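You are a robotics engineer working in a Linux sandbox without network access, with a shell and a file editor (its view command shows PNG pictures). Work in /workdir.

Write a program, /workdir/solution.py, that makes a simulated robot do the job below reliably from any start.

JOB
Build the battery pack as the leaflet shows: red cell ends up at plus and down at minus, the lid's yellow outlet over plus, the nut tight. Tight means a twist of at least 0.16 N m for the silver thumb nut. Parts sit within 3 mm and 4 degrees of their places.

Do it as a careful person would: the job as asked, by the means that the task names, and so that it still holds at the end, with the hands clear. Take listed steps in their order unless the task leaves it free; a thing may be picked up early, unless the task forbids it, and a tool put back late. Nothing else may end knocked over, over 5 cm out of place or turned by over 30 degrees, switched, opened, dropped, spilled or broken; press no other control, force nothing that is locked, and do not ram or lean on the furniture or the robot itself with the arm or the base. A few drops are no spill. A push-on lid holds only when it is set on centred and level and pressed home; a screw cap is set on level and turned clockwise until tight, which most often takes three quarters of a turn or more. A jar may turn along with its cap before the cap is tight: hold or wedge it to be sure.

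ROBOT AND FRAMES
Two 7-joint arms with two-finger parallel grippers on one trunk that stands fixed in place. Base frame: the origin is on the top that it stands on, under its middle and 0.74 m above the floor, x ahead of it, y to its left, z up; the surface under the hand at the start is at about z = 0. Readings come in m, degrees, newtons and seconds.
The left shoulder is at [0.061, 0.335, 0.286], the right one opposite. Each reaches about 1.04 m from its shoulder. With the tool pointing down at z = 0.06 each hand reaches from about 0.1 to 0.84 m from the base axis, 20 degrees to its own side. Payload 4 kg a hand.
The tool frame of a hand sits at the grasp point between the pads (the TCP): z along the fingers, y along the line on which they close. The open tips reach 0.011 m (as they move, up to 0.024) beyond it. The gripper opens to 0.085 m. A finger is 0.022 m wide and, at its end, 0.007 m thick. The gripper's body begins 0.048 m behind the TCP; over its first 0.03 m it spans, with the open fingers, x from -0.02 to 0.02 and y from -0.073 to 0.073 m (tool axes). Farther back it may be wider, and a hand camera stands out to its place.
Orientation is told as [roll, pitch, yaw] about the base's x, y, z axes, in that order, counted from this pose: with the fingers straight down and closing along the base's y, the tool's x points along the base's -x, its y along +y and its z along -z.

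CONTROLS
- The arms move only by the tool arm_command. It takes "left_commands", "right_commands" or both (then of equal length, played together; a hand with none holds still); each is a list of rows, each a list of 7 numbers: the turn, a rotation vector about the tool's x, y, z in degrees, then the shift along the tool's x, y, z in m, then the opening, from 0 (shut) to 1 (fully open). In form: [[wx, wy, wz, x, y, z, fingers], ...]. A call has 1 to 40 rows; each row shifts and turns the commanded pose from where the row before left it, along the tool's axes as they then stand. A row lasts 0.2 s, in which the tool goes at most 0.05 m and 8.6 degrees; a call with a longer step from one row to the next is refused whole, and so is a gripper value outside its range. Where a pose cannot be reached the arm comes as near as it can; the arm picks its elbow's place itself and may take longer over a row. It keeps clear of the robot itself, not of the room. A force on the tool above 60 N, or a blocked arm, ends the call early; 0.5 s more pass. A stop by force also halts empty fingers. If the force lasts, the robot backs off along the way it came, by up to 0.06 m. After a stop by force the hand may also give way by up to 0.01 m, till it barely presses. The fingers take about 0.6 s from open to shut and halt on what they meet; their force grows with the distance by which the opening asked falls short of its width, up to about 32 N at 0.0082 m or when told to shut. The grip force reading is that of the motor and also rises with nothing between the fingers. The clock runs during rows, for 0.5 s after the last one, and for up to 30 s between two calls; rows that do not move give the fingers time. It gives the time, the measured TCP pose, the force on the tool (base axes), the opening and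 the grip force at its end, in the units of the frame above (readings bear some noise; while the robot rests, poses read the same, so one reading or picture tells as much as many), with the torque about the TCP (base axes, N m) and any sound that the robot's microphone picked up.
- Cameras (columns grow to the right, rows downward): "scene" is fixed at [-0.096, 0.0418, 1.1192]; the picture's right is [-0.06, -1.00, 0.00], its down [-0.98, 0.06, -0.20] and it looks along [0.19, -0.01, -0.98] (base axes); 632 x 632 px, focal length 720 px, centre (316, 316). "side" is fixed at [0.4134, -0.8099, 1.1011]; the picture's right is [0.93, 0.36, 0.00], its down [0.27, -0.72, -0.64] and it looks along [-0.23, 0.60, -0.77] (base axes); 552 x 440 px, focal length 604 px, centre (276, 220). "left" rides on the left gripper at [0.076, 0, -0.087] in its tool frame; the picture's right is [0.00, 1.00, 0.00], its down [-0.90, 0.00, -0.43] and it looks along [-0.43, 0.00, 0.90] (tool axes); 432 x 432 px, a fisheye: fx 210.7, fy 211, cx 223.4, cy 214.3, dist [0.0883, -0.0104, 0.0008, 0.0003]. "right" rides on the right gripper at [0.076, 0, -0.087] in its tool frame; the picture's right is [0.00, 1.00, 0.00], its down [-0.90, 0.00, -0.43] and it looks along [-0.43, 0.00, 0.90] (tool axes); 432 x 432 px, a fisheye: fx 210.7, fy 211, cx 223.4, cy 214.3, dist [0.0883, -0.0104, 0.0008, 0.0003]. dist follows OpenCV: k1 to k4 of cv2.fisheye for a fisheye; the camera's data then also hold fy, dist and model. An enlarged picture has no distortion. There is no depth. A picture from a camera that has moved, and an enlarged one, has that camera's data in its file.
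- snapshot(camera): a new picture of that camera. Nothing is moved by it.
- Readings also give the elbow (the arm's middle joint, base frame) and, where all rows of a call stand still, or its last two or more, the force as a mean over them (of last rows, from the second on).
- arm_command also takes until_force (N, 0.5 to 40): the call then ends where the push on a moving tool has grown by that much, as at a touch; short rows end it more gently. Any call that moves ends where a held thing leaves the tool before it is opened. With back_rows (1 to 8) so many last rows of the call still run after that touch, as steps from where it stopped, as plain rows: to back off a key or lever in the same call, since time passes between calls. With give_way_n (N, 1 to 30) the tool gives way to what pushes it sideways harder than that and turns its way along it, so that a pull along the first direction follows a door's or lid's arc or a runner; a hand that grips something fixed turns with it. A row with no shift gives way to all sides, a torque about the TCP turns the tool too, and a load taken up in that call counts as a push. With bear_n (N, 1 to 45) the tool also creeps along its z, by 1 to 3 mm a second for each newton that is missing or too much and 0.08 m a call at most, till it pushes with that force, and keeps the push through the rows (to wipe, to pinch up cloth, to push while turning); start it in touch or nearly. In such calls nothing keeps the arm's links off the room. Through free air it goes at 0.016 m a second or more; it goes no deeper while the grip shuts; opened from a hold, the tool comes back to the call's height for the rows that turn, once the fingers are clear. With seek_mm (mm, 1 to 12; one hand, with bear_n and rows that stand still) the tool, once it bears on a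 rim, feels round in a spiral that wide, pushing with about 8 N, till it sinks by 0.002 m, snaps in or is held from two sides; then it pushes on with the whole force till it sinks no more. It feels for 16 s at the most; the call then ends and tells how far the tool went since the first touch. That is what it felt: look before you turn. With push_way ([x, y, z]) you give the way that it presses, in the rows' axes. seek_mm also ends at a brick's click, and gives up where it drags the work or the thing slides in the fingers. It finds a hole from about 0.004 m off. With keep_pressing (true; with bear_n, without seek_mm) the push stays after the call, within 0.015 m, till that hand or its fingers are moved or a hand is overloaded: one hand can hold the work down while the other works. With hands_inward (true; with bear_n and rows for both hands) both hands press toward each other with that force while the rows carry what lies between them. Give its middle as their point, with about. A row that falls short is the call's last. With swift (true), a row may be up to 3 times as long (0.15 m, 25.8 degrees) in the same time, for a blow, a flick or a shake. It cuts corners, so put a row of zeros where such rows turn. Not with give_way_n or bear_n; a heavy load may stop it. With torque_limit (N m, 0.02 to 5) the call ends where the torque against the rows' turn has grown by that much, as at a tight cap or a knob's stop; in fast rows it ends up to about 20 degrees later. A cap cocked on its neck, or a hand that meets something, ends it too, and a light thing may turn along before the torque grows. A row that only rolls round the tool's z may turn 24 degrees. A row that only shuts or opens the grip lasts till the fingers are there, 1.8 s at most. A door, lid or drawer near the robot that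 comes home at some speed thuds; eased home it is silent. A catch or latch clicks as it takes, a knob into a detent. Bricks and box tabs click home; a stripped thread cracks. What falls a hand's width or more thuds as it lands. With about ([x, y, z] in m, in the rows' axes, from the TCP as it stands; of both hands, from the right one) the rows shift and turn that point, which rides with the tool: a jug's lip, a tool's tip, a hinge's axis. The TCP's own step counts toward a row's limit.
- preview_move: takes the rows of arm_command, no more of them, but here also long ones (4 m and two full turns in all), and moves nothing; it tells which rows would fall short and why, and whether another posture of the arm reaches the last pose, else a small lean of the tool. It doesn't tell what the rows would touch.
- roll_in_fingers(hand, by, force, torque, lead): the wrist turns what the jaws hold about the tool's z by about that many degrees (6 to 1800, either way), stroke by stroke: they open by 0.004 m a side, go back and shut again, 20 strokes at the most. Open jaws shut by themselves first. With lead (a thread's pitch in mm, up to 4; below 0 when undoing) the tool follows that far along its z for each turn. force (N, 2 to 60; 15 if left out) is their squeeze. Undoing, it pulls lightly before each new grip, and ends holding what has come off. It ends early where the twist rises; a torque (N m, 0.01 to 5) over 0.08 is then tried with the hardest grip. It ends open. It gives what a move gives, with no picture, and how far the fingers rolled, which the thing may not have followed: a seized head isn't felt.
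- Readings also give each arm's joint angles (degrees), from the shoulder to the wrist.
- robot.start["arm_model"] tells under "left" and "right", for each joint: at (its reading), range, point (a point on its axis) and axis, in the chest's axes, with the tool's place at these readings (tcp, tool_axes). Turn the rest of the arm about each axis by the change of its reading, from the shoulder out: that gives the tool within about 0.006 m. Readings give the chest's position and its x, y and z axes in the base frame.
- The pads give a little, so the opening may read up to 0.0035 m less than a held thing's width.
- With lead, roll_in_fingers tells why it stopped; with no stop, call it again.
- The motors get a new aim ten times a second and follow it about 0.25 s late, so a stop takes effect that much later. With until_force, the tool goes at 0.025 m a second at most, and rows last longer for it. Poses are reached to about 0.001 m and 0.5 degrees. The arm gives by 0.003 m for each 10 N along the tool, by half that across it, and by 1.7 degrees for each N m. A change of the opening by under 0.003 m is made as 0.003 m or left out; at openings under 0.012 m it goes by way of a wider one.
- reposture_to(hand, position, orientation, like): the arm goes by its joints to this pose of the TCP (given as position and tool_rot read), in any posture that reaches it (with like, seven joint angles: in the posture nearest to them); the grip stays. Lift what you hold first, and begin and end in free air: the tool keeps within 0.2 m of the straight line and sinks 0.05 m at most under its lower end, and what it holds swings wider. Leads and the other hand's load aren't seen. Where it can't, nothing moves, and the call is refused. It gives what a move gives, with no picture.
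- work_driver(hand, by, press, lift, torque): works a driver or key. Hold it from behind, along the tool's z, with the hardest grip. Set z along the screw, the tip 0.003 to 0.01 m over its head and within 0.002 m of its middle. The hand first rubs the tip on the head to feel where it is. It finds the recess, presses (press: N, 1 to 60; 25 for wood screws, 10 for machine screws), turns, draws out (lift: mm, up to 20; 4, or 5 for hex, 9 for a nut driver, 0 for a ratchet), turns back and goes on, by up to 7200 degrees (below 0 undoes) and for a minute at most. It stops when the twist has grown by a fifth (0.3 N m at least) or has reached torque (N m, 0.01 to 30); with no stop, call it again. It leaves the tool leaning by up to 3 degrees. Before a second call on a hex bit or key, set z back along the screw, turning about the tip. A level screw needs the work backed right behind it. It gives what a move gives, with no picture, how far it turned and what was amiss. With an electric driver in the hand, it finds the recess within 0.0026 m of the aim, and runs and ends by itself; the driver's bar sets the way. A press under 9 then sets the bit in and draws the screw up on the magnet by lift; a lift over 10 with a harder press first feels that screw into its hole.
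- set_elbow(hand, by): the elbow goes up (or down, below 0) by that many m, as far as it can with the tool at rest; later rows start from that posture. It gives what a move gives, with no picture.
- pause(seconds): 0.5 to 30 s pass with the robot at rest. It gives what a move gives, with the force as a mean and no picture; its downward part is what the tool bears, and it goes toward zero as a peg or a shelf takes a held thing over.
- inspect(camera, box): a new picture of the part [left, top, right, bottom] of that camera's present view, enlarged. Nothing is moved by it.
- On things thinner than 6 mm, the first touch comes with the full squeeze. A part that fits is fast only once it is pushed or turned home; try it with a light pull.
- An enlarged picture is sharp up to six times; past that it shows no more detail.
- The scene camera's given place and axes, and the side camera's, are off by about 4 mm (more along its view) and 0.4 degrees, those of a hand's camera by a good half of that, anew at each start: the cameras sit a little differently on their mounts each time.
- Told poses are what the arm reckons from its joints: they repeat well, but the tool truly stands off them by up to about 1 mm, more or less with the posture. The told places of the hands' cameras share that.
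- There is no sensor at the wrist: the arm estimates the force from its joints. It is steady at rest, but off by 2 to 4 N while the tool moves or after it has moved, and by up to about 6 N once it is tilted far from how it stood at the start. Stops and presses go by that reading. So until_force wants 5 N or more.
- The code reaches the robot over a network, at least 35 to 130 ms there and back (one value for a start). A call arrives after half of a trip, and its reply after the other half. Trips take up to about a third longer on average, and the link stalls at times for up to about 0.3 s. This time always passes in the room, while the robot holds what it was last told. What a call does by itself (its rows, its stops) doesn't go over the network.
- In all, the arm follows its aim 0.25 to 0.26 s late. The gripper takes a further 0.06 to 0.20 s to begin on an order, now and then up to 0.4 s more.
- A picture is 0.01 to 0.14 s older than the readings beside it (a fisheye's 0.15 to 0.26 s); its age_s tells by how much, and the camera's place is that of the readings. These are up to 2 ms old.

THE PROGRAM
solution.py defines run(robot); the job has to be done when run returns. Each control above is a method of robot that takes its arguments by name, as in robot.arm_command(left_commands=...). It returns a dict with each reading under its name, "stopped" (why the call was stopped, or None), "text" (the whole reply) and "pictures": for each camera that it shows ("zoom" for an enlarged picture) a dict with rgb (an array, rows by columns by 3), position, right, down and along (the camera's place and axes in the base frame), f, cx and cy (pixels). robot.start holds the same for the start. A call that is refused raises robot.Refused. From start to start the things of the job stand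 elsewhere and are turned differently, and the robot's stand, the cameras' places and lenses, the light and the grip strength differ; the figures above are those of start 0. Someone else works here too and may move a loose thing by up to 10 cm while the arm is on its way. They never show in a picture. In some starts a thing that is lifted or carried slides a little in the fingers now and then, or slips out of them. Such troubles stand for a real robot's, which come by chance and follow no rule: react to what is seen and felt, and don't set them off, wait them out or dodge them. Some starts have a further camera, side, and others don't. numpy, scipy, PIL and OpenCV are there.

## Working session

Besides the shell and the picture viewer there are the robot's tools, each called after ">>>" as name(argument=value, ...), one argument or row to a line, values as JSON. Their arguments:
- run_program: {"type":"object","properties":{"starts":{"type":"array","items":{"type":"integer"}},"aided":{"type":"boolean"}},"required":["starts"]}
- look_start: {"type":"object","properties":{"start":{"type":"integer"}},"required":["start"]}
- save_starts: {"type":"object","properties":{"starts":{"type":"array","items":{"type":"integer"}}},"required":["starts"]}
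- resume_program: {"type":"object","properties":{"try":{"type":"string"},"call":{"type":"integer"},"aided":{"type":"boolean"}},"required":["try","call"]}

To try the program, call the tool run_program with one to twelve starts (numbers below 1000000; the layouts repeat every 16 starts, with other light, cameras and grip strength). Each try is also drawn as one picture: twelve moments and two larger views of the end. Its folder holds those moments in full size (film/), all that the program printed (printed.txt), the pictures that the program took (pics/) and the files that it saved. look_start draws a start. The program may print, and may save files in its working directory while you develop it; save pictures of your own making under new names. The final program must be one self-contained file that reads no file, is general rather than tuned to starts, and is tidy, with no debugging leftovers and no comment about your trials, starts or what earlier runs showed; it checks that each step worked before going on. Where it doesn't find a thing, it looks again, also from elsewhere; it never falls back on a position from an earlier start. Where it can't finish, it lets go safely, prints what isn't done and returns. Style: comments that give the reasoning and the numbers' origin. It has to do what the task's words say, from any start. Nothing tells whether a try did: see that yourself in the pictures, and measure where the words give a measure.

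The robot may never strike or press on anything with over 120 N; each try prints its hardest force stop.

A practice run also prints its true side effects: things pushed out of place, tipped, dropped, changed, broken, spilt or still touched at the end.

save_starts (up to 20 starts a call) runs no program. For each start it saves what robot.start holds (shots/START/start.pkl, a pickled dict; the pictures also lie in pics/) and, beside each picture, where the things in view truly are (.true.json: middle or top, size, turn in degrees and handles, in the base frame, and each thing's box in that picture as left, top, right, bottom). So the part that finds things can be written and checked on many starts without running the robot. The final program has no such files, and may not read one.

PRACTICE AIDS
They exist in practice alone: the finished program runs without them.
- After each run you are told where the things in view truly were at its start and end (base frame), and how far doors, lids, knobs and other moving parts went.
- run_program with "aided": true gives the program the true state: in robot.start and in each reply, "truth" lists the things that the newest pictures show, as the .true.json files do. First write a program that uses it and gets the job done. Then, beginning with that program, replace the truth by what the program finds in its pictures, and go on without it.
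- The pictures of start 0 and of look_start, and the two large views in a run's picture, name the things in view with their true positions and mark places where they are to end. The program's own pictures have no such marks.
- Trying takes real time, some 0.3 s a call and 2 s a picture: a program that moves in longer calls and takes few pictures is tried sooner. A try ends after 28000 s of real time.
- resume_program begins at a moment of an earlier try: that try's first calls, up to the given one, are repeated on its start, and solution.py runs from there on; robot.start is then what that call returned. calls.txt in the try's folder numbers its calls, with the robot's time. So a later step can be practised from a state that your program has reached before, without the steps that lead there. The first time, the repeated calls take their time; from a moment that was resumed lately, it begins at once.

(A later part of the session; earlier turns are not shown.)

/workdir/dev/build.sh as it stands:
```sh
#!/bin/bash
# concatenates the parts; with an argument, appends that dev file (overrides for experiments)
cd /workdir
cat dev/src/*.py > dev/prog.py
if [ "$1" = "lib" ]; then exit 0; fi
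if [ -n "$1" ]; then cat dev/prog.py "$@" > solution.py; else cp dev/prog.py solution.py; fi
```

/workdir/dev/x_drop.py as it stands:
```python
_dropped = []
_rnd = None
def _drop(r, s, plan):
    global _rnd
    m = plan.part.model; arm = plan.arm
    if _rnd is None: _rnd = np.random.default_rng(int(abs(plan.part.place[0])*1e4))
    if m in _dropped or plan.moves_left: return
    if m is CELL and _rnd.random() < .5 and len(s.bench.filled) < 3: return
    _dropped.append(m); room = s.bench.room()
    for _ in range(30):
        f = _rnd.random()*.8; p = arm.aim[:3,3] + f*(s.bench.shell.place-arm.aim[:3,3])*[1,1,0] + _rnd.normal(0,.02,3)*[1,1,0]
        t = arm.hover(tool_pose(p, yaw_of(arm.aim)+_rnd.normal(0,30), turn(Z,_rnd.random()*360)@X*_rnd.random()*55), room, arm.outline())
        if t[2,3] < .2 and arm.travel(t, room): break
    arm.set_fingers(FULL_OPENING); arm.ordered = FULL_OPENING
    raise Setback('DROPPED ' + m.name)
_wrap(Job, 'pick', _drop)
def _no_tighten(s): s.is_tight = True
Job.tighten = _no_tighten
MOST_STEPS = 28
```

```bash
cd /workdir; cat dev/src/50_plan.py
```

```text
# ------------------------------------------------------------------ planning
# A plan is one grip and the place to which it takes the part. The hand may
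# lean about the line on which it closes, so one plan can turn a part by a
# quarter turn: gripped leaning one way, set down leaning the other.

# The grips that are tried, as (leans, step of the yaw): the usual ones, and those for a cramped place.
COARSE = (0, 6, -6, 12, -12, 18, -18, 25, -25, 35, -35, 45, -45, 55, -55, 65, -65), 15
FINE = np.arange(-64, 65, 4), 5
SIDE_GAP = 0.006   # between pad and part before the grip


@dataclasses.dataclass(eq=False)
class Plan:
    arm: Arm
    part: Thing
    grip: np.ndarray      # the tool's pose in the part's frame
    width: float
    up: np.ndarray        # the part's direction that is to point up
    moves_left: int       # after this one; 0 if this one seats the part
    seat: Thing = None
    place: np.ndarray = None   # where the part's origin is to go
    across: float = 0.0        # the bearing of the tool's y there
    cost: float = 0.0

    @property
    def tool(self):
        return self.part.pose @ self.grip

    @property
    def opening(self):
        outlet = 0.008 * abs(self.grip[2, 1]) * (self.part.model is LID)   # a finger may have to pass it
        return min(self.width + 2 * (SIDE_GAP + outlet), FULL_OPENING)

    @property
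    def load(self):
        return Thing(self.part.model, inv(self.grip))

    def release(self, load):
        """The tool's pose that brings the load, as it sits in the fingers, to its place."""
        rotation = resting(load.pose[:3, :3] @ self.up)
        rotation = turn(Z, self.across - bearing(rotation[:, 1])) @ rotation
        return pose(self.place - rotation @ load.place, rotation)


def seat_ups(seat):
    return [Z, -Z] if seat.model is SPACER else [seat.up]


def turns_needed(model, up, seats):
    """Quarter turns from resting with `up` up to the way that a seat takes it."""
    best = max(up @ wanted for seat in seats for wanted in seat_ups(seat))
    # A bar is too long to be gripped by its ends, so from its side it goes by way of its end.
    on_side = not model.is_round and abs(up[1]) > 0.7
    return 0 if best > 0.85 else 2 if best < -0.5 or on_side else 1


def rest_height(model, up):
    if model.is_round and abs(up[2]) < 0.5:
        return model.high[0]
    return -(corners(model.low, model.high) @ up).min()


def holds(part, yaw_step):
    """Ways to pinch the part: (cost, closing direction, width, point between the pads)."""
    model, size = part.model, part.model.high - part.model.low
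    if model.is_round:
        level = unit(np.cross(Z, part.up + 1e-6 * X))
        points = [(0, 0.0)]
        if model is CELL and abs(part.up[2]) > 0.7:   # near its top, so that the fingers stay out of its hole
            points = [(0, 0.016 * np.sign(part.up[2]))]
        elif model is CELL:
            points += [(1, 0.018), (1, -0.018)]
        ways = [(cost, axis, size[0], z * Z) for cost, z in points
                for axis in turn(Z, np.arange(0.0, 180, yaw_step)) @ level]
        ways.append((2, Z, size[2], (model.low + model.high) / 2))
    else:
        ways = [(40 * abs(x), Y, size[1], x * X) for x in (0, 0.02, -0.02, 0.04, -0.04)]
        ways += [(40 * abs(x), Z, -2 * model.low[2], x * X) for x in (0, 0.02, -0.02)]
    return [(cost + 8 * abs(axis @ part.up), axis, *rest) for cost, axis, *rest in ways if abs(axis @ part.up) < 0.45]


def shallower(grip, width, up, height):
    """The grip slid up along its pads till the fingertips clear a surface `height` under the part's origin."""
    tips = [(x, y, tip_length(width)) for x in (-PAD_HALF, PAD_HALF) for y in (-width / 2 - 0.013, width / 2 + 0.013)]
    way = up - grip[:3, 1] * (grip[:3, 1] @ up)
    return shifted(grip, max(0, 0.002 - height - (carried(grip, tips) @ up).min()) * way / (way @ up))


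def grips(part, seats, leans, yaw_step):
    """All grips that get the part on, or at least elsewhere: (cost, grip, width, up, moves left)."""
    model = part.model
    turns = turns_needed(model, part.up, seats)
    underside = min(part.place[2], -(model.edges[:, :3] @ part.up).min()) if part.floor < 0 else 1.0
    for cost, axis, width, point in holds(part, yaw_step):
        if not model.is_round:
            ups = [up for up in (*np.eye(3), *-np.eye(3)) if abs(up @ axis) < 0.1]
        elif axis is Z:
            ups = [unit(part.up * [1, 1, 0])]
        else:
            ups = [Z, -Z, np.cross(axis, Z), np.cross(Z, axis)]
        ups = [(up, turns_needed(model, up, seats)) for up in ups]
        ups = [(up, left) for up, left in ups if left < turns or (left == turns and up @ part.up > 0.7)]
        down = unit(axis * (part.up @ axis) - part.up)
        for lean, z in zip(leans, turn(axis, np.array(leans, float)) @ down):
            for (up, left), y in itertools.product(ups, (axis, -axis)):
                end_lean = angle(z, -up)
                if end_lean > 66:
                    continue
                # The tips pass 12 mm beyond the point, or as far as the table lets them.
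                grip = pose(point + (0.012 - tip_length(width)) * z, np.c_[np.cross(y, z), y, z])
                grip = shallower(shallower(grip, width, part.up, underside), width, up, rest_height(model, up))
                x, _, depth = carried(inv(grip), point)
                hold = min(PAD_HALF - abs(x), tip_length(width) - depth)
                if hold < -0.002:
                    continue
                price = cost + (lean ** 2 + end_lean ** 2) / 900 + (abs(lean) + end_lean) / 20
                price += 800 * max(0, 0.003 - hold)
                yield price + 30 * (left + 1), grip, width, up, left + 1
                # A spacer that is held off its middle would rock on the post's collar.
                if left > 0 or (model is SPACER and point.any()):
                    continue
                if model is not NUT and end_lean < 26:
                    yield price, grip, width, up, 0
                elif end_lean < 1:
                    # The wrist turns the nut, so it must be held straight, and
                    # high enough for the tips to stay off the lid.
                    yield price, shallower(grip, width, up, rest_height(model, up) - 0.003), width, up, 0


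def cramped(clearance):
    """A cost for passing close to other things; infinite where there is no room."""
    return np.inf if clearance < 0 else 4 * max(0, 1 - clearance / 0.012) ** 2


def pose_cost(arm, tool, room, opening):
    """The cost of going down to this pose; infinite if the hand cannot."""
    above = shifted(tool, 0.11 * Z)
    cost = arm.strain(tool) + arm.strain(above) / 4 + cramped(lowest(tool, BODY_SKIN) - 0.005)
    if cost < np.inf and abs(arm.posture(tool) - arm.posture(above)).max() > 90:   # the wrist would flip on the way
        return np.inf
    for lift in (0, 0.025, 0.05):
        if cost < np.inf:
            cost += cramped(room.clearance(shifted(tool, lift * Z), hand_skin(round(opening, 3)))) / (1 + 80 * lift)
    return cost


def aimed_at(point, distance, arm, yaw):
    """Poses of the hand that point at the point from above, at any yaw, upright or leaning any way."""
    axes = turn(Z, bearing(point - arm.shoulder) + np.arange(0, 360, 45)) @ Y
    leans = [np.zeros(3)] + [degrees * axis for degrees in (15, 30, 45) for axis in axes]
    return [tool_pose(point, yaw + spin, lean) @ pose(-distance * Z) for spin in range(0, 360, 30) for lean in leans]


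def free_spots(arm, bench, room, model):
    """Points on the bare table, in easy reach and well away from everything, the best first."""
    x, y, _ = bench.shell.place
    spots = np.array([(a, b, 0.0) for a in np.arange(x - 0.16, x + 0.2, 0.02)
                      for b in np.arange(y - 0.36, y + 0.37, 0.02)])
    space = np.minimum(room.distance(spots + 0.003 * Z), room.distance(spots + 0.09 * Z))
    radii = {other: norm((spots - other.shoulder)[:, :2], axis=1) for other in arm.rig.arms}
    radius, nearest = radii[arm], np.minimum(*radii.values())
    cost = 60 * np.maximum(0, 0.11 - space) + 3 * norm(spots - bench.shell.place, axis=1) + 8 * abs(radius - 0.45)
    cost += 30 * np.maximum(0, 0.2 - spots[:, 0])   # close to the robot a leaning hand finds no room
    cost += [bench.whim() for _ in spots]
    chosen = []
    for i in np.argsort(cost):
        if (space[i] > model.high[0] + 0.03 and nearest[i] > 0.28 and radius[i] < 0.7 and spots[i, 0] > 0.08
                and all(norm(spots[i] - spot) > 0.05 for _, spot in chosen)):
            chosen.append((cost[i], spots[i]))
    return chosen[:8]


def endings(plan, load, bench, room, spots, most):
    """The plan with the best few places to which it can take the load, each with the cost of that ending."""
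    arm, model = plan.arm, load.model
    if plan.moves_left:
        spots = sorted(((cost + 6 * norm(spot - plan.part.place), spot) for cost, spot in spots), key=lambda s: s[0])
        places = [(cost, None, spot + rest_height(model, plan.up) * Z, across)
                  for cost, spot in spots for across in range(0, 360, 30)]
    else:
        # The fingers only find room on either side of the row.
        row = bearing(arm.shell.pose[:3, 0])
        places = [(0, seat, carried(arm.shell.pose, seat.place) + THREAD * (model is NUT) * Z, row + side)
                  for seat in bench.open_seats(model) if any(up @ plan.up > 0.9 for up in seat_ups(seat))
                  for side in (range(0, 360, 30) if model is NUT else (90, -90))]
    found = []
    for cost, seat, place, across in places:
        if len(found) == most and cost > found[-1].cost:
            break
        ending = dataclasses.replace(plan, seat=seat, place=place, across=across)
        tool = ending.release(load)
        if seat and model is LID and (tool @ load.pose)[:3, 0] @ arm.shell.pose[:3, 0] < 0:
            continue
        if seat and model is CELL:   # shut pads that catch a neighbour would lift the pack; better take a move more
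            cost += np.interp(room.clearance(tool, hand_skin(round(plan.width, 3))), (-0.0005, 0, 0.0015), (45, 20, 0))
        if seat and model is NUT:   # leave the wrist room to turn clockwise
            cost += abs(arm.twist(tool) - 70) / 15
        ending.cost = cost + pose_cost(arm, tool, room, plan.opening)
        if ending.cost < np.inf:
            found = sorted(found + [ending], key=lambda other: other.cost)[:most]
    return found


def plans(part, arms, bench):
    """Plans for the part, the best first. `arms` gives a cost for each arm that may be used.

    An arm that is too far off to measure the shell only fetches what the other cannot take at all.
    """
    for is_calibrated, choice in itertools.product((True, False), (COARSE, FINE)):
        fellows = {arm: price for arm, price in arms.items() if bool(arm.shell) == is_calibrated}
        if fellows:
            yield from ranked(part, fellows, bench, choice)


def ranked(part, arms, bench, choice):
    """The plans that this choice of grips gives, the best first.

    Only the plan at the head of the queue is checked for room and given its
    ending; it then queues again with its full cost.
    """
    room, itself = bench.room(without=part), Room([solid(part)])
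    spots = {arm: free_spots(arm, bench, room, part.model) for arm in arms}
    tickets, queue, tried = itertools.count(), [], 0
    for cost, *details in grips(part, bench.open_seats(part.model), *choice):
        options = [(price, Plan(arm, part, *details)) for arm, price in arms.items()]
        queue += [(cost + price + bench.whim(), next(tickets), plan)
                  for price, plan in options if plan.moves_left or plan.arm.shell]
    heapq.heapify(queue)
    while queue and tried < 400:
        cost, _, plan = heapq.heappop(queue)
        if plan.place is not None:
            yield dataclasses.replace(plan, cost=cost)
            continue
        cost += pose_cost(plan.arm, plan.tool, room, plan.opening) + bench.misgiving(plan.tool)
        if cost == np.inf or itself.distance(carried(plan.tool, BODY_SKIN[:, :3])).min() < 0.004:
            continue
        tried += plan.moves_left > 0
        for ending in endings(plan, plan.load, bench, room, spots[plan.arm], 2):
            heapq.heappush(queue, (cost + ending.cost, next(tickets), ending))


def outlook(plan, load, arms, bench):
    """The cost of an ending on the table together with that of the best plan from there on."""
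    part = Thing(load.model, plan.release(load) @ load.pose)
    sequel = next(ranked(part, dict.fromkeys(arms, 0), bench, COARSE), None)
    return plan.cost + (sequel.cost if sequel else 1000)


def is_feasible(plan, bench):
    """Whether there is a way to the grip and on to its ending, and the robot agrees with both poses."""
    arm, room = plan.arm, bench.room(without=plan.part)
    hand = hand_skin(round(plan.opening, 3))
    outline = np.vstack([hand, load_skin(plan.load)])
    goals = plan.tool, plan.release(plan.load)
    start, end = (arm.hover(goal, room, outline) for goal in goals)
    return (all(arm.fits(tool, room, hand) for tool in (*goals, start))
            and arm.way_to(arm.hover(plan.tool, room, hand), room, hand)
            and arm.route(Stop(start, arm.posture(start)), end, room, outline)
            and all(map(arm.can_reach, goals)))


def drags(part, arm, bench):
    """Strokes of the shut fingers, on the part's top, that draw it 5 cm into the open: (cost, arm, start, shift)."""
    room = bench.room(without=part)
    body = carried(part.pose, skin((part.model.low, part.model.high), 0.01, 0)[:, :3])

    def confinement(shift):
        gaps = [room.distance(body + share * shift).min() for share in (0, 0.3, 0.6, 1)]
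        radius = norm((part.place + shift - arm.shoulder)[:2])
        return 100 * (min(gaps) < gaps[0] - 0.002) - 200 * min(gaps[-1], 0.05) + 30 * abs(radius - 0.45) + bench.whim()

    shifts = sorted(((confinement(shift), shift) for shift in 0.05 * around(12)), key=lambda pair: pair[0])[:3]
    for start in aimed_at(part.place + 0.006 * Z, tip_length(0), arm, 0):
        cost = pose_cost(arm, start, room, 0) + angle(start[:3, 2], -Z) / 10
        for price, shift in shifts if cost < np.inf else []:
            yield cost + price + pose_cost(arm, shifted(start, shift), room, 0), arm, start, shift
```

```bash
cd /workdir; cat dev/src/20_vision.py
```

```text
# -------------------------------------------------------------------- vision


def over(value, level, width):
    """A soft test of value > level."""
    return np.clip((value - level) / width + 0.5, 0, 1)


def colour_maps(rgb):
    """How well each pixel agrees with each of COLOURS.

    The log ratios u = red / green and v = blue / green hardly change with the
    light. They are near (1.2, -0.1) for red, (0.65, -0.65) orange, (-0.7, -0.6)
    green, (-0.6, 0.3) the spacer, (-0.2, 0.1) the mat, (0.1, -1.2) yellow and
    (0.15, -0.3) wood; the limits lie about halfway between neighbours. Glare
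    pales red and blue, and so does shade with blue, so there the limits ease.
    """
    red, green, blue = np.moveaxis(np.log(rgb + 10), -1, 0)
    u, v, level = red - green, blue - green, rgb.max(axis=-1)
    neutral = over(v - u, -0.26, 0.14) * over(u - v, -0.2, 0.14) * over(u + v, -0.25, 0.2) * over(-u, -0.25, 0.2)
    maps = dict(
        red=over(u + (level - 180).clip(0) / 250, 0.5, 0.3) * over(u + 1.8 * v, 0.15, 0.4),
        green=over(-u, 0.2, 0.2) * over(-v, 0.15, 0.2),
        blue=over(v - u, np.interp(level, (40, 120, 200), (0.42, 0.62, 0.33)), 0.2) * over(v, 0.08, 0.1),
        yellow=over(-v, 0.65, 0.3) * over(-u, -0.32, 0.15) * over(u, -0.15, 0.1) * over(level, 90, 40),
        orange=over(u, 0.42, 0.15) * over(-u - 1.8 * v, -0.15, 0.4),
        black=over(-level, -90, 50),
        grey=neutral * over(-level, -175, 50),   # the black lid, also in glare
        silver=neutral * over(level, 85, 50),
        white=neutral * over(level, 125, 60),
        wood=over(u - v, 0.25, 0.14) * over(-u, -0.45, 0.15) * over(u, 0.02, 0.08))
    return np.stack([maps[name] for name in COLOURS]).astype(np.float32)


def blurred(image, sigma):
    return cv2.GaussianBlur(image, (0, 0), sigma)


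def camera_frame(picture):
    axes = np.array([picture["right"], picture["down"], picture["along"]]).T
    return pose(picture["position"], Rotation.from_matrix(axes).as_matrix())


class View:
    """A pinhole picture and its camera; `focus` is the point whose distance sets the scale."""

    def __init__(self, picture, focus, mount=np.eye(4), gains=(1, 1, 1), blinds=()):
        self.rgb, self.focus = np.float32(picture["rgb"]) * np.float32(gains), np.asarray(focus, float)
        self.frame = camera_frame(picture) @ mount
        self.lens = np.array([[picture["f"], 0, picture["cx"]], [0, picture["f"], picture["cy"]], [0, 0, 1]])
        self.eye = self.frame[:3, 3]
        self.pixel = (self.focus - self.eye) @ self.frame[:3, 2] / picture["f"]   # metres
        self.tones = blurred(np.log(self.rgb + 25), 0.8)
        # Pixels that the robot itself covers, and those at the border, tell nothing.
        self.shown = np.zeros(self.rgb.shape[:2], np.uint8)
        self.shown[2:-2, 2:-2] = 1
        self.layers = {}
        for points in blinds:
            self.hide(points)

    def hide(self, points):
        """Leaves out what lies behind the convex body with these corners."""
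        cv2.fillConvexPoly(self.shown, cv2.convexHull(self.project(points).astype(np.int32)), 0)
        self.layers.clear()

    def matrix(self, mount=np.eye(4)):
        return self.lens @ inv(self.frame @ mount)[:3]

    def project(self, points, mount=np.eye(4)):
        matrix = self.matrix(mount)
        image = np.atleast_2d(points) @ matrix[:, :3].T + matrix[:, 3]
        return image[:, :2] / np.maximum(image[:, 2:], 0.005)

    def shows(self, points):
        height, width = self.shown.shape
        u, v = np.rint(np.clip(self.project(points), 0, [width - 1, height - 1])).astype(int).T
        return self.shown[v, u] > 0

    def at_height(self, pixel, z):
        ray = self.frame[:3, :3] @ inv(self.lens) @ [*pixel, 1]
        return self.eye + ray * (z - self.eye[2]) / min(ray[2], -1e-3)

    def match(self, thing):
        return self.layer(thing.model.grain).rate(thing.model, thing.pose[None], thing.floor)[0]

    def colour(self, name, points):
        layer = self.layer(0.001)
        index, _ = layer.locate(layer.matrix[None], points)
        return layer.colours[COLOURS.index(name)].take(index).mean()

    def balance(self, shell):
        """The gains that make the shell's top the slightly warm white that it is."""
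        spots = SHELL.spots[SHELL.spots[:, 7] == COLOURS.index("white"), :3]
        pixels = np.float32(self.project(carried(shell.pose, spots)))
        samples = cv2.remap(self.rgb, pixels[None], None, cv2.INTER_NEAREST)[0]
        white = samples[samples[:, 2] >= np.median(samples[:, 2])].mean(0) + 1
        return np.clip(np.array([1.02, 1, 0.95]) * white[1] / white, 0.85, 1.18)

    def layer(self, grain, smear=0.0):
        """The colour maps and the edge field, at `grain` metres a pixel if the picture is finer."""
        if (grain, smear) not in self.layers:
            self.layers[grain, smear] = Layer(self, min(1.0, self.pixel / grain), smear)
        return self.layers[grain, smear]


class Layer:
    """A view made ready for rating many poses at once."""

    def __init__(self, view, scale, smear):
        size = max(8, round(view.rgb.shape[1] * scale)), max(8, round(view.rgb.shape[0] * scale))
        rgb = cv2.resize(view.rgb, size, interpolation=cv2.INTER_AREA)
        sx, sy = size[0] / view.rgb.shape[1], size[1] / view.rgb.shape[0]
        self.shrink = np.array([[sx, 0, (sx - 1) / 2], [0, sy, (sy - 1) / 2], [0, 0, 1]])
        self.matrix, self.eye, self.size = self.shrink @ view.matrix(), view.eye, size
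        self.pixel = view.pixel / sx
        self.shown = cv2.resize(view.shown, size, interpolation=cv2.INTER_NEAREST).astype(np.float32)
        self.shown[[0, -1]] = self.shown[:, [0, -1]] = 0
        self.colours = colour_maps(rgb)
        # Edges are kept as vectors of twice their angle, so that either polarity
        # counts alike, and level off with contrast, so that faint ones count too.
        tones = blurred(np.log(rgb + 25), 0.6)
        gx, gy = (cv2.Sobel(tones, cv2.CV_32F, *order, scale=1 / 8) for order in ((1, 0), (0, 1)))
        field = np.stack([(gy * gy - gx * gx).mean(-1), (-2 * gx * gy).mean(-1)])
        self.field = field / ((gx * gx + gy * gy).mean(-1) + 0.035 ** 2)
        if smear:
            sigma = smear / self.pixel
            self.colours = np.stack([blurred(plane, sigma) for plane in self.colours])
            self.field = np.stack([blurred(plane, sigma) for plane in self.field]) * float(np.hypot(1, sigma / 1.5))

    def locate(self, matrices, points):
        """Flat pixel indices of the points under each matrix, and their homogeneous places."""
        image = matrices[..., :3] @ points.T + matrices[..., 3:]
        depth = np.maximum(image[:, 2], 0.005)
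        u = np.clip(image[:, 0] / depth + 0.5, 0, self.size[0] - 1).astype(np.intp)
        v = np.clip(image[:, 1] / depth + 0.5, 0, self.size[1] - 1).astype(np.intp)
        return v * self.size[0] + u, image

    def rate(self, model, poses, floor=-1.0, thin=1):
        """Agreement, 0 to 1, of the model's colours and edges with the picture at each pose."""
        poses = facing(model, poses, self.eye).astype(np.float32)
        matrices = self.matrix.astype(np.float32) @ poses
        eye = np.einsum("nji,nj->ni", poses[:, :3, :3], self.eye.astype(np.float32) - poses[:, :3, 3])

        def frontal(points, normals):
            """The cosine at which each face shows, and how much its looks can be relied on."""
            cosine = (eye @ normals.T - (points * normals).sum(1)) / norm(eye, axis=1, keepdims=True)
            if model is not NUT:
                return cosine, cosine > 0
            # Polished metal is only sure to be bright where it mirrors the ceiling.
            up = poses[:, 2, :3]
            rising = 2 * cosine * (up @ normals.T) - (up * unit(eye)).sum(1, keepdims=True)
            return cosine, (cosine > 0) * exposed(model, points, eye) * np.clip(0.5 + 2 * rising, 0.1, 1)

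        def mean(points, index, weight, value):
            # What is hidden is mostly forgiven, up to about half of the whole.
            weight = weight * (poses[:, 2, :3] @ points.T + poses[:, 2, 3:] > floor)
            seen = weight * self.shown.take(index)
            whole = weight.sum(1) + 1e-12
            return (seen * value).sum(1) / np.maximum(0.75 * seen.sum(1) + 0.25 * whole, 0.65 * whole)

        spots = model.spots[::thin].astype(np.float32)
        index, _ = self.locate(matrices, spots[:, :3])
        value = self.colours.take(index + spots[:, 7].astype(np.intp) * self.shown.size)
        cosine, trust = frontal(spots[:, :3], spots[:, 3:6])
        colour = mean(spots[:, :3], index, spots[:, 6] * cosine * trust, value)

        edges = model.edges[::thin].astype(np.float32)
        points = edges[:, :3]
        index, image = self.locate(matrices, points)
        along = matrices[..., :3] @ edges[:, 3:6].T
        du, dv = ((along[:, i] * image[:, 2] - image[:, i] * along[:, 2]) for i in (0, 1))
        length = du * du + dv * dv + 1e-12
        value = (self.field[0].take(index) * (du * du - dv * dv) + self.field[1].take(index) * 2 * du * dv) / length
        (_, one), (_, other) = frontal(points, edges[:, 6:9]), frontal(points, edges[:, 9:12])
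        # On the outline, where only one face shows, the model's colour has to end.
        beyond, _ = self.locate(matrices, points + model.spacing * unit(edges[:, 6:9] + edges[:, 9:12]))
        value = value - 0.7 * (one * other == 0) * self.colours[COLOURS.index(model.keys[0])].take(beyond)
        outline = mean(points, index, np.maximum(one, other) * edges[:, 12] * np.sqrt(length), value)
        return colour * (0.2 + 0.8 * outline)

    def seeds(self, model, most):
        """Pixels of the view at which the model's key colours stand out on its scale."""
        key = self.colours[[COLOURS.index(name) for name in model.keys]].max(0) * self.shown
        size = model.high - model.low
        sigma = 0.25 * np.sqrt(size.max() * np.median(size)) / self.pixel
        contrast = blurred(key, sigma) - blurred(key, 2.5 * sigma)
        span = 2 * int(0.7 * sigma) + 3
        v, u = np.nonzero((contrast >= cv2.dilate(contrast, np.ones((span, span)))) & (contrast > 0.03))
        order = np.argsort(-contrast[v, u])[:most]
        return (np.c_[u, v, np.ones(len(u))][order] @ inv(self.shrink).T)[:, :2]


def facing(model, poses, eye):
    """The poses, with a round model rolled to face the camera."""
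    if not model.is_round:
        return poses
    axis, toward = poses[..., :3, 2], eye - poses[..., :3, 3]
    side = unit(np.cross(axis, toward + 1e-7 * X))
    return pose(poses[..., :3, 3], np.stack([np.cross(side, axis), side, axis], axis=-1))


def exposed(model, points, eyes):
    """Which of a facing model's points the nut's disc does not hide from each eye; all in the model's frame."""
    depth = NUT_UNDER - points[:, 2]
    x = points[:, 0] + depth * eyes[:, :1] / np.maximum(eyes[:, 2:], 1e-6)
    return (model is not NUT) | (depth < 1e-4) | (np.hypot(x, points[:, 1]) > NUT_RADIUS)


def resting(up):
    """A rotation that makes the direction `up` point up."""
    return turn(X, 180) if up[2] < -0.9999 else swing(up, Z)


def search(view, thing, spread, axes=np.eye(3), grounded=False):
    """The best pose near the thing's; `spread` is the doubt in its three shifts and turns.

    A cloud of guesses is rated, and the next cloud is drawn more narrowly
    round the best few. In a wide search the first clouds are rated on a
    smeared copy of the picture, where a near miss still counts. A grounded
    guess is lowered till it touches the table.
    """
    model, spread = thing.model, np.array(spread, float)
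    random = np.random.default_rng(0)
    any_way, wide = spread[5] >= 180, spread[0] > 0.005
    count = 200 if not spread[3:].any() else 1200 if wide and not model.is_round else 600
    guesses = random.normal(0, spread, (count, 6))
    guesses[0] = 0
    width = np.minimum(spread, 30) / 2.5
    for rank in range(7):
        poses = nudged(thing.pose, guesses, axes)
        if grounded:
            poses[:, 2, 3] = -(poses[:, 2, :3] @ model.edges[:, :3].T).min(1)
        layer = view.layer(model.grain, smear=2 * model.grain * (wide and rank < 3))
        match = layer.rate(model, poses, thing.floor, thin=3 if rank < 4 else 1)
        order = np.argsort(-match)
        if rank == 3 and match[order[0]] < 0.12:
            break
        best = guesses[order[:max(2, 20 - 4 * rank)]]
        fresh = best[random.integers(len(best), size=count // (3 if rank < 3 else 6))]
        guesses = np.vstack([best, fresh + random.normal(0, width, fresh.shape)])
        if any_way and not model.is_round:
            # A long part also fits fairly well end for end, or a hole further along.
            slide = np.r_[poses[order[0], :2, 0], np.zeros(4)] * spread[0]
            guesses = np.vstack([guesses, best + [0, 0, 0, 0, 0, 180],
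                                 best[0] + np.outer(np.linspace(-4, 4, 61), slide)])
        width = width * 0.6
    return Thing(model, poses[order[0]], match[order[0]], thing.floor)


def inside(thing, point, margin=0.0):
    """Whether the point lies over or under a level thing's outline."""
    local = carried(inv(thing.pose), point)[:2]
    return np.all(local > thing.model.low[:2] - margin) and np.all(local < thing.model.high[:2] + margin)


def distinct(things):
    """The best of each group of matches that claim the same room."""
    kept = []
    for thing in sorted(things, key=lambda t: -t.match):
        if not any(clash(thing, other) for other in kept):
            kept.append(thing)
    return kept


def spine(thing):
    """Points along a thing's longest axis."""
    size = thing.model.high - thing.model.low
    return carried(thing.pose, np.outer(np.linspace(-0.4, 0.4, 9), size * (size == size.max())))


def clash(a, b):
    if a.model is b.model is LEAFLET:
        return apart(a.pose, b.pose) < 0.35
    gaps = norm(spine(a)[:, None] - spine(b)[None], axis=2)
    return gaps.min() < (0.017 if a.model is b.model else 0.011) or apart(a.pose, b.pose) < 0.012


def detect(view, model, supports=(), expected=(), most=12):
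    """Matches of the model in the view, best first.

    Each seed is tried in every way that the model can rest, on the table and
    on or in those `supports` (thing, height of its top, depth of its holes)
    that lie under it.
    """
    size = (model.high - model.low).max()
    found = []
    layer = view.layer(model.grain)
    seeds = [*layer.seeds(model, most), *(view.project(place)[0] for place in expected)]
    if model is RACK:   # it is the colour of the table, but the cells in it stand out
        seeds += [*layer.seeds(CELL, 5)]
    if model is LID:    # shadows are as dark, but its outlet stands out
        seeds += [*layer.seeds(OUTLET, 2)]
    for pixel in seeds:
        trials = []
        for (up, height), (holder, top, depth) in itertools.product(model.rests, [(None, 0, 0), *supports]):
            sunk = model is CELL and up[2] != 0 and depth > 0
            place = view.at_height(pixel, height + top - sunk * depth)
            if holder is None or inside(holder, place, 0.02):
                start = Thing(model, pose(place, resting(up)), floor=top if sunk else -1)
                any_way = not (model.is_round and abs(up[2]) == 1)
                trial = search(view, start, (0.15 * size, 0.15 * size, 0, 0, 0, 180 * any_way))
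                if (inside(holder, trial.place) if holder else
                        not any(inside(other, trial.place, -0.003) for other, _, _ in supports)):
                    trials.append(trial)
        # From afar a nut looks much the same however it lies; the usual way goes first.
        found += sorted(trials, key=lambda t: -t.match - 0.05 * (abs(t.up[2]) > 0.99))[:1]
    found = distinct(found)
    for thing in found:
        if not model.is_round and any(holder.model is SHELL and inside(holder, thing.place, 0.04)
                                      for holder, _, _ in supports):   # a bar may lie aslant on the holder's rim
            aslant = search(view, thing, (0.004, 0.004, 0, 20, 20, 8), grounded=True)
            if aslant.match > thing.match + 0.1:
                thing.pose, thing.match = aslant.pose, aslant.match
    return sorted(found, key=lambda thing: -thing.match)


def detect_leaflets(view, shell):
    """Leaflets stand behind the work and face the robot; arms and wall are as white, so no seeds."""
    (up, height), = LEAFLET.rests
    guesses = [Thing(LEAFLET, pose([shell.place[0] + 0.27, shell.place[1] + dy, height], turn(Z, -90) @ resting(up)))
               for dy in np.arange(-0.8, 0.81, 0.1)]
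    return distinct([search(view, guess, (0.05, 0.05, 0, 0, 0, 8)) for guess in guesses])


def find_edges(view, model, at, reach, floor, mount):
    """The model's visible edge points, the picture's edges within `reach` of them, and their normals."""
    points, tangents = carried(at, model.edges[:, :3]), model.edges[:, 3:6] @ at[:3, :3].T
    toward = unit(view.eye - points)
    frontal = np.maximum(*[(model.edges[:, i:i + 3] @ at[:3, :3].T * toward).sum(1) for i in (6, 9)])
    keep = ((frontal > 0.02) & (points[:, 2] > floor) & view.shows(points)
            & (norm(np.cross(tangents, toward), axis=1) > 0.15)
            & exposed(model, model.edges, carried(inv(at), [view.eye]))[0])
    if not keep.any():
        return np.empty((0, 3)), np.empty((0, 2)), np.empty((0, 2))
    pixels = view.project(points[keep], mount)
    along = unit(view.project(points[keep] + 1e-4 * tangents[keep], mount) - pixels)
    across = along[:, ::-1] * [1, -1]
    reach = max(reach / view.pixel, 1.5)
    offsets = np.arange(-reach - 1.5, reach + 1.6, 0.5)
    profile = 0
    for slide in (-1.5, 0, 1.5):
        line = (pixels + slide * along)[:, None] + offsets[:, None] * across[:, None]
        profile = profile + cv2.remap(view.tones, line.astype(np.float32), None, cv2.INTER_CUBIC) / 3
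    slope, offsets = norm(profile[:, 4:] - profile[:, :-4], axis=2), offsets[2:-2]
    # Of several edges the strong and near one is taken; a parabola gives its exact place.
    peak = (slope[:, 1:-1] >= slope[:, :-2]) & (slope[:, 1:-1] > slope[:, 2:]) & (slope[:, 1:-1] > 0.06)
    worth = peak * np.sqrt(slope[:, 1:-1]) * np.exp(-(offsets[1:-1] / reach) ** 2)
    index, rows = worth.argmax(1) + 1, np.arange(len(pixels))
    a, b, c = (slope[rows, index + i] for i in (-1, 0, 1))
    offset = offsets[index] + 0.25 * (a - c) / np.minimum(a - 2 * b + c, -1e-9)
    good = worth.max(1) > 0
    return model.edges[keep, :3][good], (pixels + offset[:, None] * across)[good], across[good]


def snugness(view, thing):
    """How many of the thing's edge points lie within about 0.25 mm of an edge in the picture."""
    at = facing(thing.model, thing.pose, view.eye)
    points, pixels, across = find_edges(view, thing.model, at, 0.0005, thing.floor, np.eye(4))
    error = ((view.project(carried(at, points)) - pixels) * across).sum(1) * view.pixel
    return np.exp(-(error / 0.00025) ** 2).sum()


def fit(thing, views, doubt, axes=np.eye(3), mount_doubt=np.zeros(6), reach=0.003, guides=()):
    """The thing moved till its edges lie on those of the pictures, and the camera's correction.

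    `doubt` tells how far it may be off in each of the three shifts and turns,
    in `axes`; `mount_doubt` the same for the camera on its mount. Where the views
    disagree at first, `guides` gives the pose at which each one shows the thing.
    """
    model, doubts = thing.model, np.r_[doubt, mount_doubt]
    free = doubts > 0
    start = facing(model, thing.pose, views[0].eye)

    def unpack(values):
        step = np.zeros(12)
        step[free] = values * doubts[free]
        return nudged(start, step[:6], axes), nudged(np.eye(4), step[6:])

    def misfit(values, found, noise):
        at, mount = unpack(values)
        parts = [values]
        for view, (points, pixels, across) in zip(views, found):
            # Edge errors are mostly shared, so that a picture counts as some 20
            # measurements; Cauchy's loss mutes the edges of other things.
            error = ((view.project(carried(at, points), mount) - pixels) * across).sum(1)
            error = error / max(noise / view.pixel, 0.4)
            parts.append(np.sign(error) * np.sqrt(np.log1p(error ** 2) * 20 / max(len(error), 20)))
        return np.concatenate(parts)

    values = np.zeros(free.sum())
    for window in np.geomspace(reach, reach / 4, 4):
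        at, mount = unpack(values)
        found = [find_edges(view, model, guide, window, thing.floor, mount)
                 for view, guide in zip(views, guides or [at] * len(views))]
        values = least_squares(misfit, values, args=(found, 0.003 if guides else window / 5), max_nfev=8).x
        guides = ()
    at, mount = unpack(values)
    return Thing(model, at, thing.match, thing.floor), mount


class Camera:
    """A fixed camera, or that of a hand."""

    def __init__(self, robot, name, blinds, arm=None):
        self.robot, self.name, self.blinds, self.arm = robot, name, blinds, arm
        self.data = robot.start["pictures"][name]
        self.frame = camera_frame(self.data)
        if arm:
            self.frame = inv(arm.tool) @ self.frame
        self.mount, self.gains = np.eye(4), np.ones(3)   # corrections, found at the shell

    def look(self, focus, half):
        """An enlarged view of what lies within `half` of the focus, or None if that is out of sight."""
        data = self.data
        x, y, z = carried(inv(self.arm.tool @ self.frame if self.arm else self.frame), focus)
        off_axis = np.arctan2(np.hypot(x, y), z)
        radius = np.tan(min(off_axis, 1.5))
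        if data.get("model") == "fisheye":
            radius = off_axis * (1 + np.polyval([*data["dist"][::-1], 0], off_axis ** 2))
        middle = np.array([data["cx"], data["cy"]]) + data["f"] * radius * unit(np.array([x, y]))
        size = np.array(data["rgb"].shape[1::-1])
        span = min(2 * data["f"] * np.arctan(half / norm([x, y, z])), size.min())
        if np.any(abs(middle - size / 2) > size / 2 + span / 4):
            return None
        corner = np.clip(middle - span / 2, 0, size - span)
        return self.enlarged([*corner, *(corner + span)], focus)

    def look_wide(self):
        """All that a fixed camera sees."""
        along = self.frame[:3, 2]
        focus = self.frame[:3, 3] - along * self.frame[2, 3] / min(along[2], -0.2)
        return self.enlarged([0, 0, *self.data["rgb"].shape[1::-1]], focus)

    def enlarged(self, box, focus):
        picture = self.robot.inspect(camera=self.name, box=[int(edge) for edge in box])["pictures"]["zoom"]
        if self.arm:   # its told place can be 1 mm off that of the tool, which is what the hand is steered by
            picture = dict(picture, position=carried(self.arm.tool, self.frame[:3, 3]))
        return View(picture, focus, self.mount, self.gains, self.blinds())
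```

```bash
cd /workdir; dev/build.sh dev/debug.py dev/notight.py; cat dev/notight.py; awk 'length>120' dev/prog.py; python3 -c "import ast;ast.parse(open('solution.py').read())"
```

```text
MOST_STEPS = 22
def _no_tighten(s): s.is_tight = True
Job.tighten = _no_tighten
```

>>> run_program(
  starts=[9,25,41,57,14,46],
  aided=true,
)

```text
start 9: the program ran to its end; ended at 450 s after 258 calls; force stops 0; side effects: none; picture: runs/048_start9/film.png
truly, at the start (base frame, m): 
truly, at the end (base frame, m): green cell middle [0.249, -0.448, 0.043], turned -123.0 degrees; green cell middle [0.249, -0.413, 0.043], turned -7.0 degrees; green cell middle [0.249, -0.388, 0.043], turned -34.0 degrees; green cell middle [0.249, -0.472, 0.043], turned -29.0 degrees; blue cell spacer middle [0.249, -0.43, 0.062], turned -90.0 degrees; black contact lid middle [0.249, -0.43, 0.083], turned -90.0 degrees; silver thumb nut middle [0.249, -0.43, 0.099], turned -46.0 degrees; ball bearing middle [0.324, 0.51, 0.024], turned -90.0 degrees; gold shaft nut middle [0.324, 0.46, 0.028], turned 90.0 degrees; wooden cell rack middle [0.238, -0.202, 0.015], turned -96.0 degrees; bearing peg board middle [0.324, 0.46, 0.013], turned -90.0 degrees; ball bearing middle [0.324, 0.41, 0.024], turned -90.0 degrees; red motor bell middle [0.229, 0.4, 0.024], turned -70.0 degrees; wound stator middle [0.229, 0.08, 0.016], turned -90.0 degrees
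The pack is built and the nut is tight.

start 25: the program ran to its end; ended at 438 s after 250 calls; force stops 0; side effects: none; picture: runs/048_start25/film.png
truly, at the start (base frame, m): 
truly, at the end (base frame, m): green cell middle [0.249, -0.447, 0.043], turned -132.0 degrees; green cell middle [0.249, -0.471, 0.043], turned -16.0 degrees; green cell middle [0.249, -0.388, 0.043], turned -35.0 degrees; green cell middle [0.249, -0.412, 0.043], turned -27.0 degrees; blue cell spacer middle [0.249, -0.43, 0.062], turned -90.0 degrees; black contact lid middle [0.249, -0.43, 0.083], turned -90.0 degrees; silver thumb nut middle [0.249, -0.43, 0.099], turned -18.0 degrees; ball bearing middle [0.324, 0.51, 0.024], turned -90.0 degrees; gold shaft nut middle [0.324, 0.46, 0.028], turned 90.0 degrees; wooden cell rack middle [0.238, -0.202, 0.015], turned -96.0 degrees; bearing peg board middle [0.324, 0.46, 0.013], turned -90.0 degrees; ball bearing middle [0.324, 0.41, 0.024], turned -90.0 degrees; red motor bell middle [0.229, 0.4, 0.024], turned -70.0 degrees; wound stator middle [0.229, 0.08, 0.016], turned -90.0 degrees
The pack is built and the nut is tight.

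start 41: the program ran to its end; ended at 611 s after 342 calls; force stops 0; side effects: none; picture: runs/048_start41/film.png
truly, at the start (base frame, m): 
truly, at the end (base frame, m): green cell middle [0.249, -0.388, 0.043], turned -126.0 degrees; green cell middle [0.249, -0.413, 0.043], turned -15.0 degrees; green cell middle [0.249, -0.448, 0.043], turned -24.0 degrees; green cell middle [0.249, -0.473, 0.043], turned -23.0 degrees; blue cell spacer middle [0.249, -0.431, 0.062], turned -90.0 degrees; black contact lid middle [0.249, -0.431, 0.083], turned -90.0 degrees; silver thumb nut middle [0.249, -0.43, 0.099], turned 40.0 degrees; ball bearing middle [0.324, 0.51, 0.024], turned -90.0 degrees; gold shaft nut middle [0.324, 0.46, 0.028], turned 90.0 degrees; wooden cell rack middle [0.239, -0.202, 0.015], turned -96.0 degrees; bearing peg board middle [0.324, 0.46, 0.013], turned -90.0 degrees; ball bearing middle [0.324, 0.41, 0.024], turned -90.0 degrees; red motor bell middle [0.229, 0.4, 0.024], turned -70.0 degrees; wound stator middle [0.229, 0.08, 0.016], turned -90.0 degrees
Setback: no lid is where one seemed to be
Setback: the nut slipped out of the fingers
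The pack is built and the nut is tight.

start 57: the program ran to its end; ended at 630 s after 368 calls; force stops 0; side effects: none; picture: runs/048_start57/film.png
truly, at the start (base frame, m): 
truly, at the end (base frame, m): green cell middle [0.249, -0.387, 0.043], turned -120.0 degrees; green cell middle [0.249, -0.471, 0.043], turned -20.0 degrees; green cell middle [0.249, -0.447, 0.043], turned -25.0 degrees; green cell middle [0.249, -0.412, 0.043], turned -29.0 degrees; blue cell spacer middle [0.249, -0.43, 0.062], turned -90.0 degrees; black contact lid middle [0.249, -0.43, 0.083], turned -90.0 degrees; silver thumb nut middle [0.249, -0.43, 0.099], turned -43.0 degrees; ball bearing middle [0.324, 0.51, 0.024], turned -90.0 degrees; gold shaft nut middle [0.324, 0.46, 0.028], turned 90.0 degrees; wooden cell rack middle [0.239, -0.202, 0.015], turned -96.0 degrees; bearing peg board middle [0.324, 0.46, 0.013], turned -90.0 degrees; ball bearing middle [0.324, 0.41, 0.024], turned -90.0 degrees; red motor bell middle [0.229, 0.4, 0.024], turned -70.0 degrees; wound stator middle [0.229, 0.08, 0.016], turned -90.0 degrees
Setback: the cell slipped out of the fingers
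Setback: the spacer slipped out of the fingers
Setback: the spacer could not be taken where it lay
Setback: the spacer is no longer where it was
Setback: no lid is where one seemed to be
The pack is built and the nut is tight.

start 14: the program ran to its end; ended at 483 s after 288 calls; force stops 0; side effects: none; picture: runs/048_start14/film.png
truly, at the start (base frame, m): green cell middle [0.298, -0.371, 0.035], turned -147.0 degrees; green cell middle [0.242, -0.295, 0.041], turned 88.0 degrees; green cell middle [0.311, -0.5, 0.035], turned -155.0 degrees; green cell middle [0.237, -0.433, 0.041], turned 88.0 degrees; blue cell spacer middle [0.069, -0.738, 0.006], turned -113.0 degrees; black contact lid middle [0.325, -0.704, 0.011], turned -73.0 degrees; silver thumb nut middle [0.275, -0.569, 0.008], turned -132.0 degrees; leaflet middle [0.488, 0.04, 0.133], turned -90.0 degrees; leaflet middle [0.509, -0.596, 0.133], turned -92.0 degrees; white pack shell middle [0.199, -0.58, 0.049], turned -90.0 degrees; wooden cell rack middle [0.24, -0.364, 0.015], turned -92.0 degrees
truly, at the end (base frame, m): green cell middle [0.199, -0.538, 0.043], turned 132.0 degrees; green cell middle [0.2, -0.622, 0.043], turned -13.0 degrees; green cell middle [0.199, -0.597, 0.043], turned 144.0 degrees; green cell middle [0.199, -0.562, 0.043], turned 36.0 degrees; blue cell spacer middle [0.199, -0.58, 0.062], turned -90.0 degrees; black contact lid middle [0.199, -0.58, 0.083], turned -90.0 degrees; silver thumb nut middle [0.2, -0.58, 0.099], turned 90.0 degrees; leaflet middle [0.488, 0.04, 0.133], turned -90.0 degrees; wound stator middle [0.179, -0.07, 0.016], turned -90.0 degrees; ball bearing middle [0.274, 0.36, 0.024], turned -90.0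 degrees; spring clamp middle [0.481, 0.589, 0.013], turned 125.0 degrees; gold shaft nut middle [0.274, 0.31, 0.028], turned 90.0 degrees; bearing peg board middle [0.274, 0.31, 0.013], turned -90.0 degrees; wooden cell rack middle [0.24, -0.364, 0.015], turned -92.0 degrees
Setback: the spacer slipped out of the fingers
The pack is built and the nut is tight.

start 46: the program ran to its end; ended at 361 s after 223 calls; force stops 0; side effects: none; picture: runs/048_start46/film.png
truly, at the start (base frame, m): green cell middle [0.297, -0.372, 0.035], turned -147.0 degrees; green cell middle [0.242, -0.295, 0.041], turned 88.0 degrees; green cell middle [0.311, -0.5, 0.035], turned -155.0 degrees; green cell middle [0.237, -0.433, 0.041], turned 88.0 degrees; blue cell spacer middle [0.069, -0.738, 0.006], turned -113.0 degrees; black contact lid middle [0.325, -0.705, 0.011], turned -73.0 degrees; silver thumb nut middle [0.274, -0.569, 0.008], turned -132.0 degrees; leaflet middle [0.488, 0.04, 0.133], turned -90.0 degrees; leaflet middle [0.509, -0.596, 0.133], turned -92.0 degrees; wooden cell rack middle [0.24, -0.364, 0.015], turned -92.0 degrees; white pack shell middle [0.199, -0.58, 0.049], turned -90.0 degrees
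truly, at the end (base frame, m): green cell middle [0.2, -0.538, 0.043], turned 127.0 degrees; green cell middle [0.199, -0.623, 0.043], turned -10.0 degrees; green cell middle [0.199, -0.598, 0.043], turned 150.0 degrees; green cell middle [0.199, -0.563, 0.043], turned 30.0 degrees; blue cell spacer middle [0.199, -0.58, 0.062], turned -90.0 degrees; black contact lid middle [0.199, -0.58, 0.083], turned -90.0 degrees; silver thumb nut middle [0.199, -0.58, 0.099], turned 93.0 degrees; leaflet middle [0.488, 0.04, 0.133], turned -90.0 degrees; wound stator middle [0.179, -0.07, 0.016], turned -90.0 degrees; ball bearing middle [0.274, 0.36, 0.024], turned -90.0 degrees; spring clamp middle [0.481, 0.589, 0.013], turned 125.0 degrees; gold shaft nut middle [0.274, 0.31, 0.028], turned 90.0 degrees; bearing peg board middle [0.274, 0.31, 0.013], turned -90.0 degrees; wooden cell rack middle [0.24, -0.364, 0.015], turned -92.0 degrees
The pack is built and the nut is tight.
```

```bash
cd /workdir; dev/build.sh dev/debug.py dev/x_drop.py; du -sh runs; df -h /workdir | tail -1
```

```text
5.4G	runs
/dev/vda        252G  7.2G   74G   9% /
```

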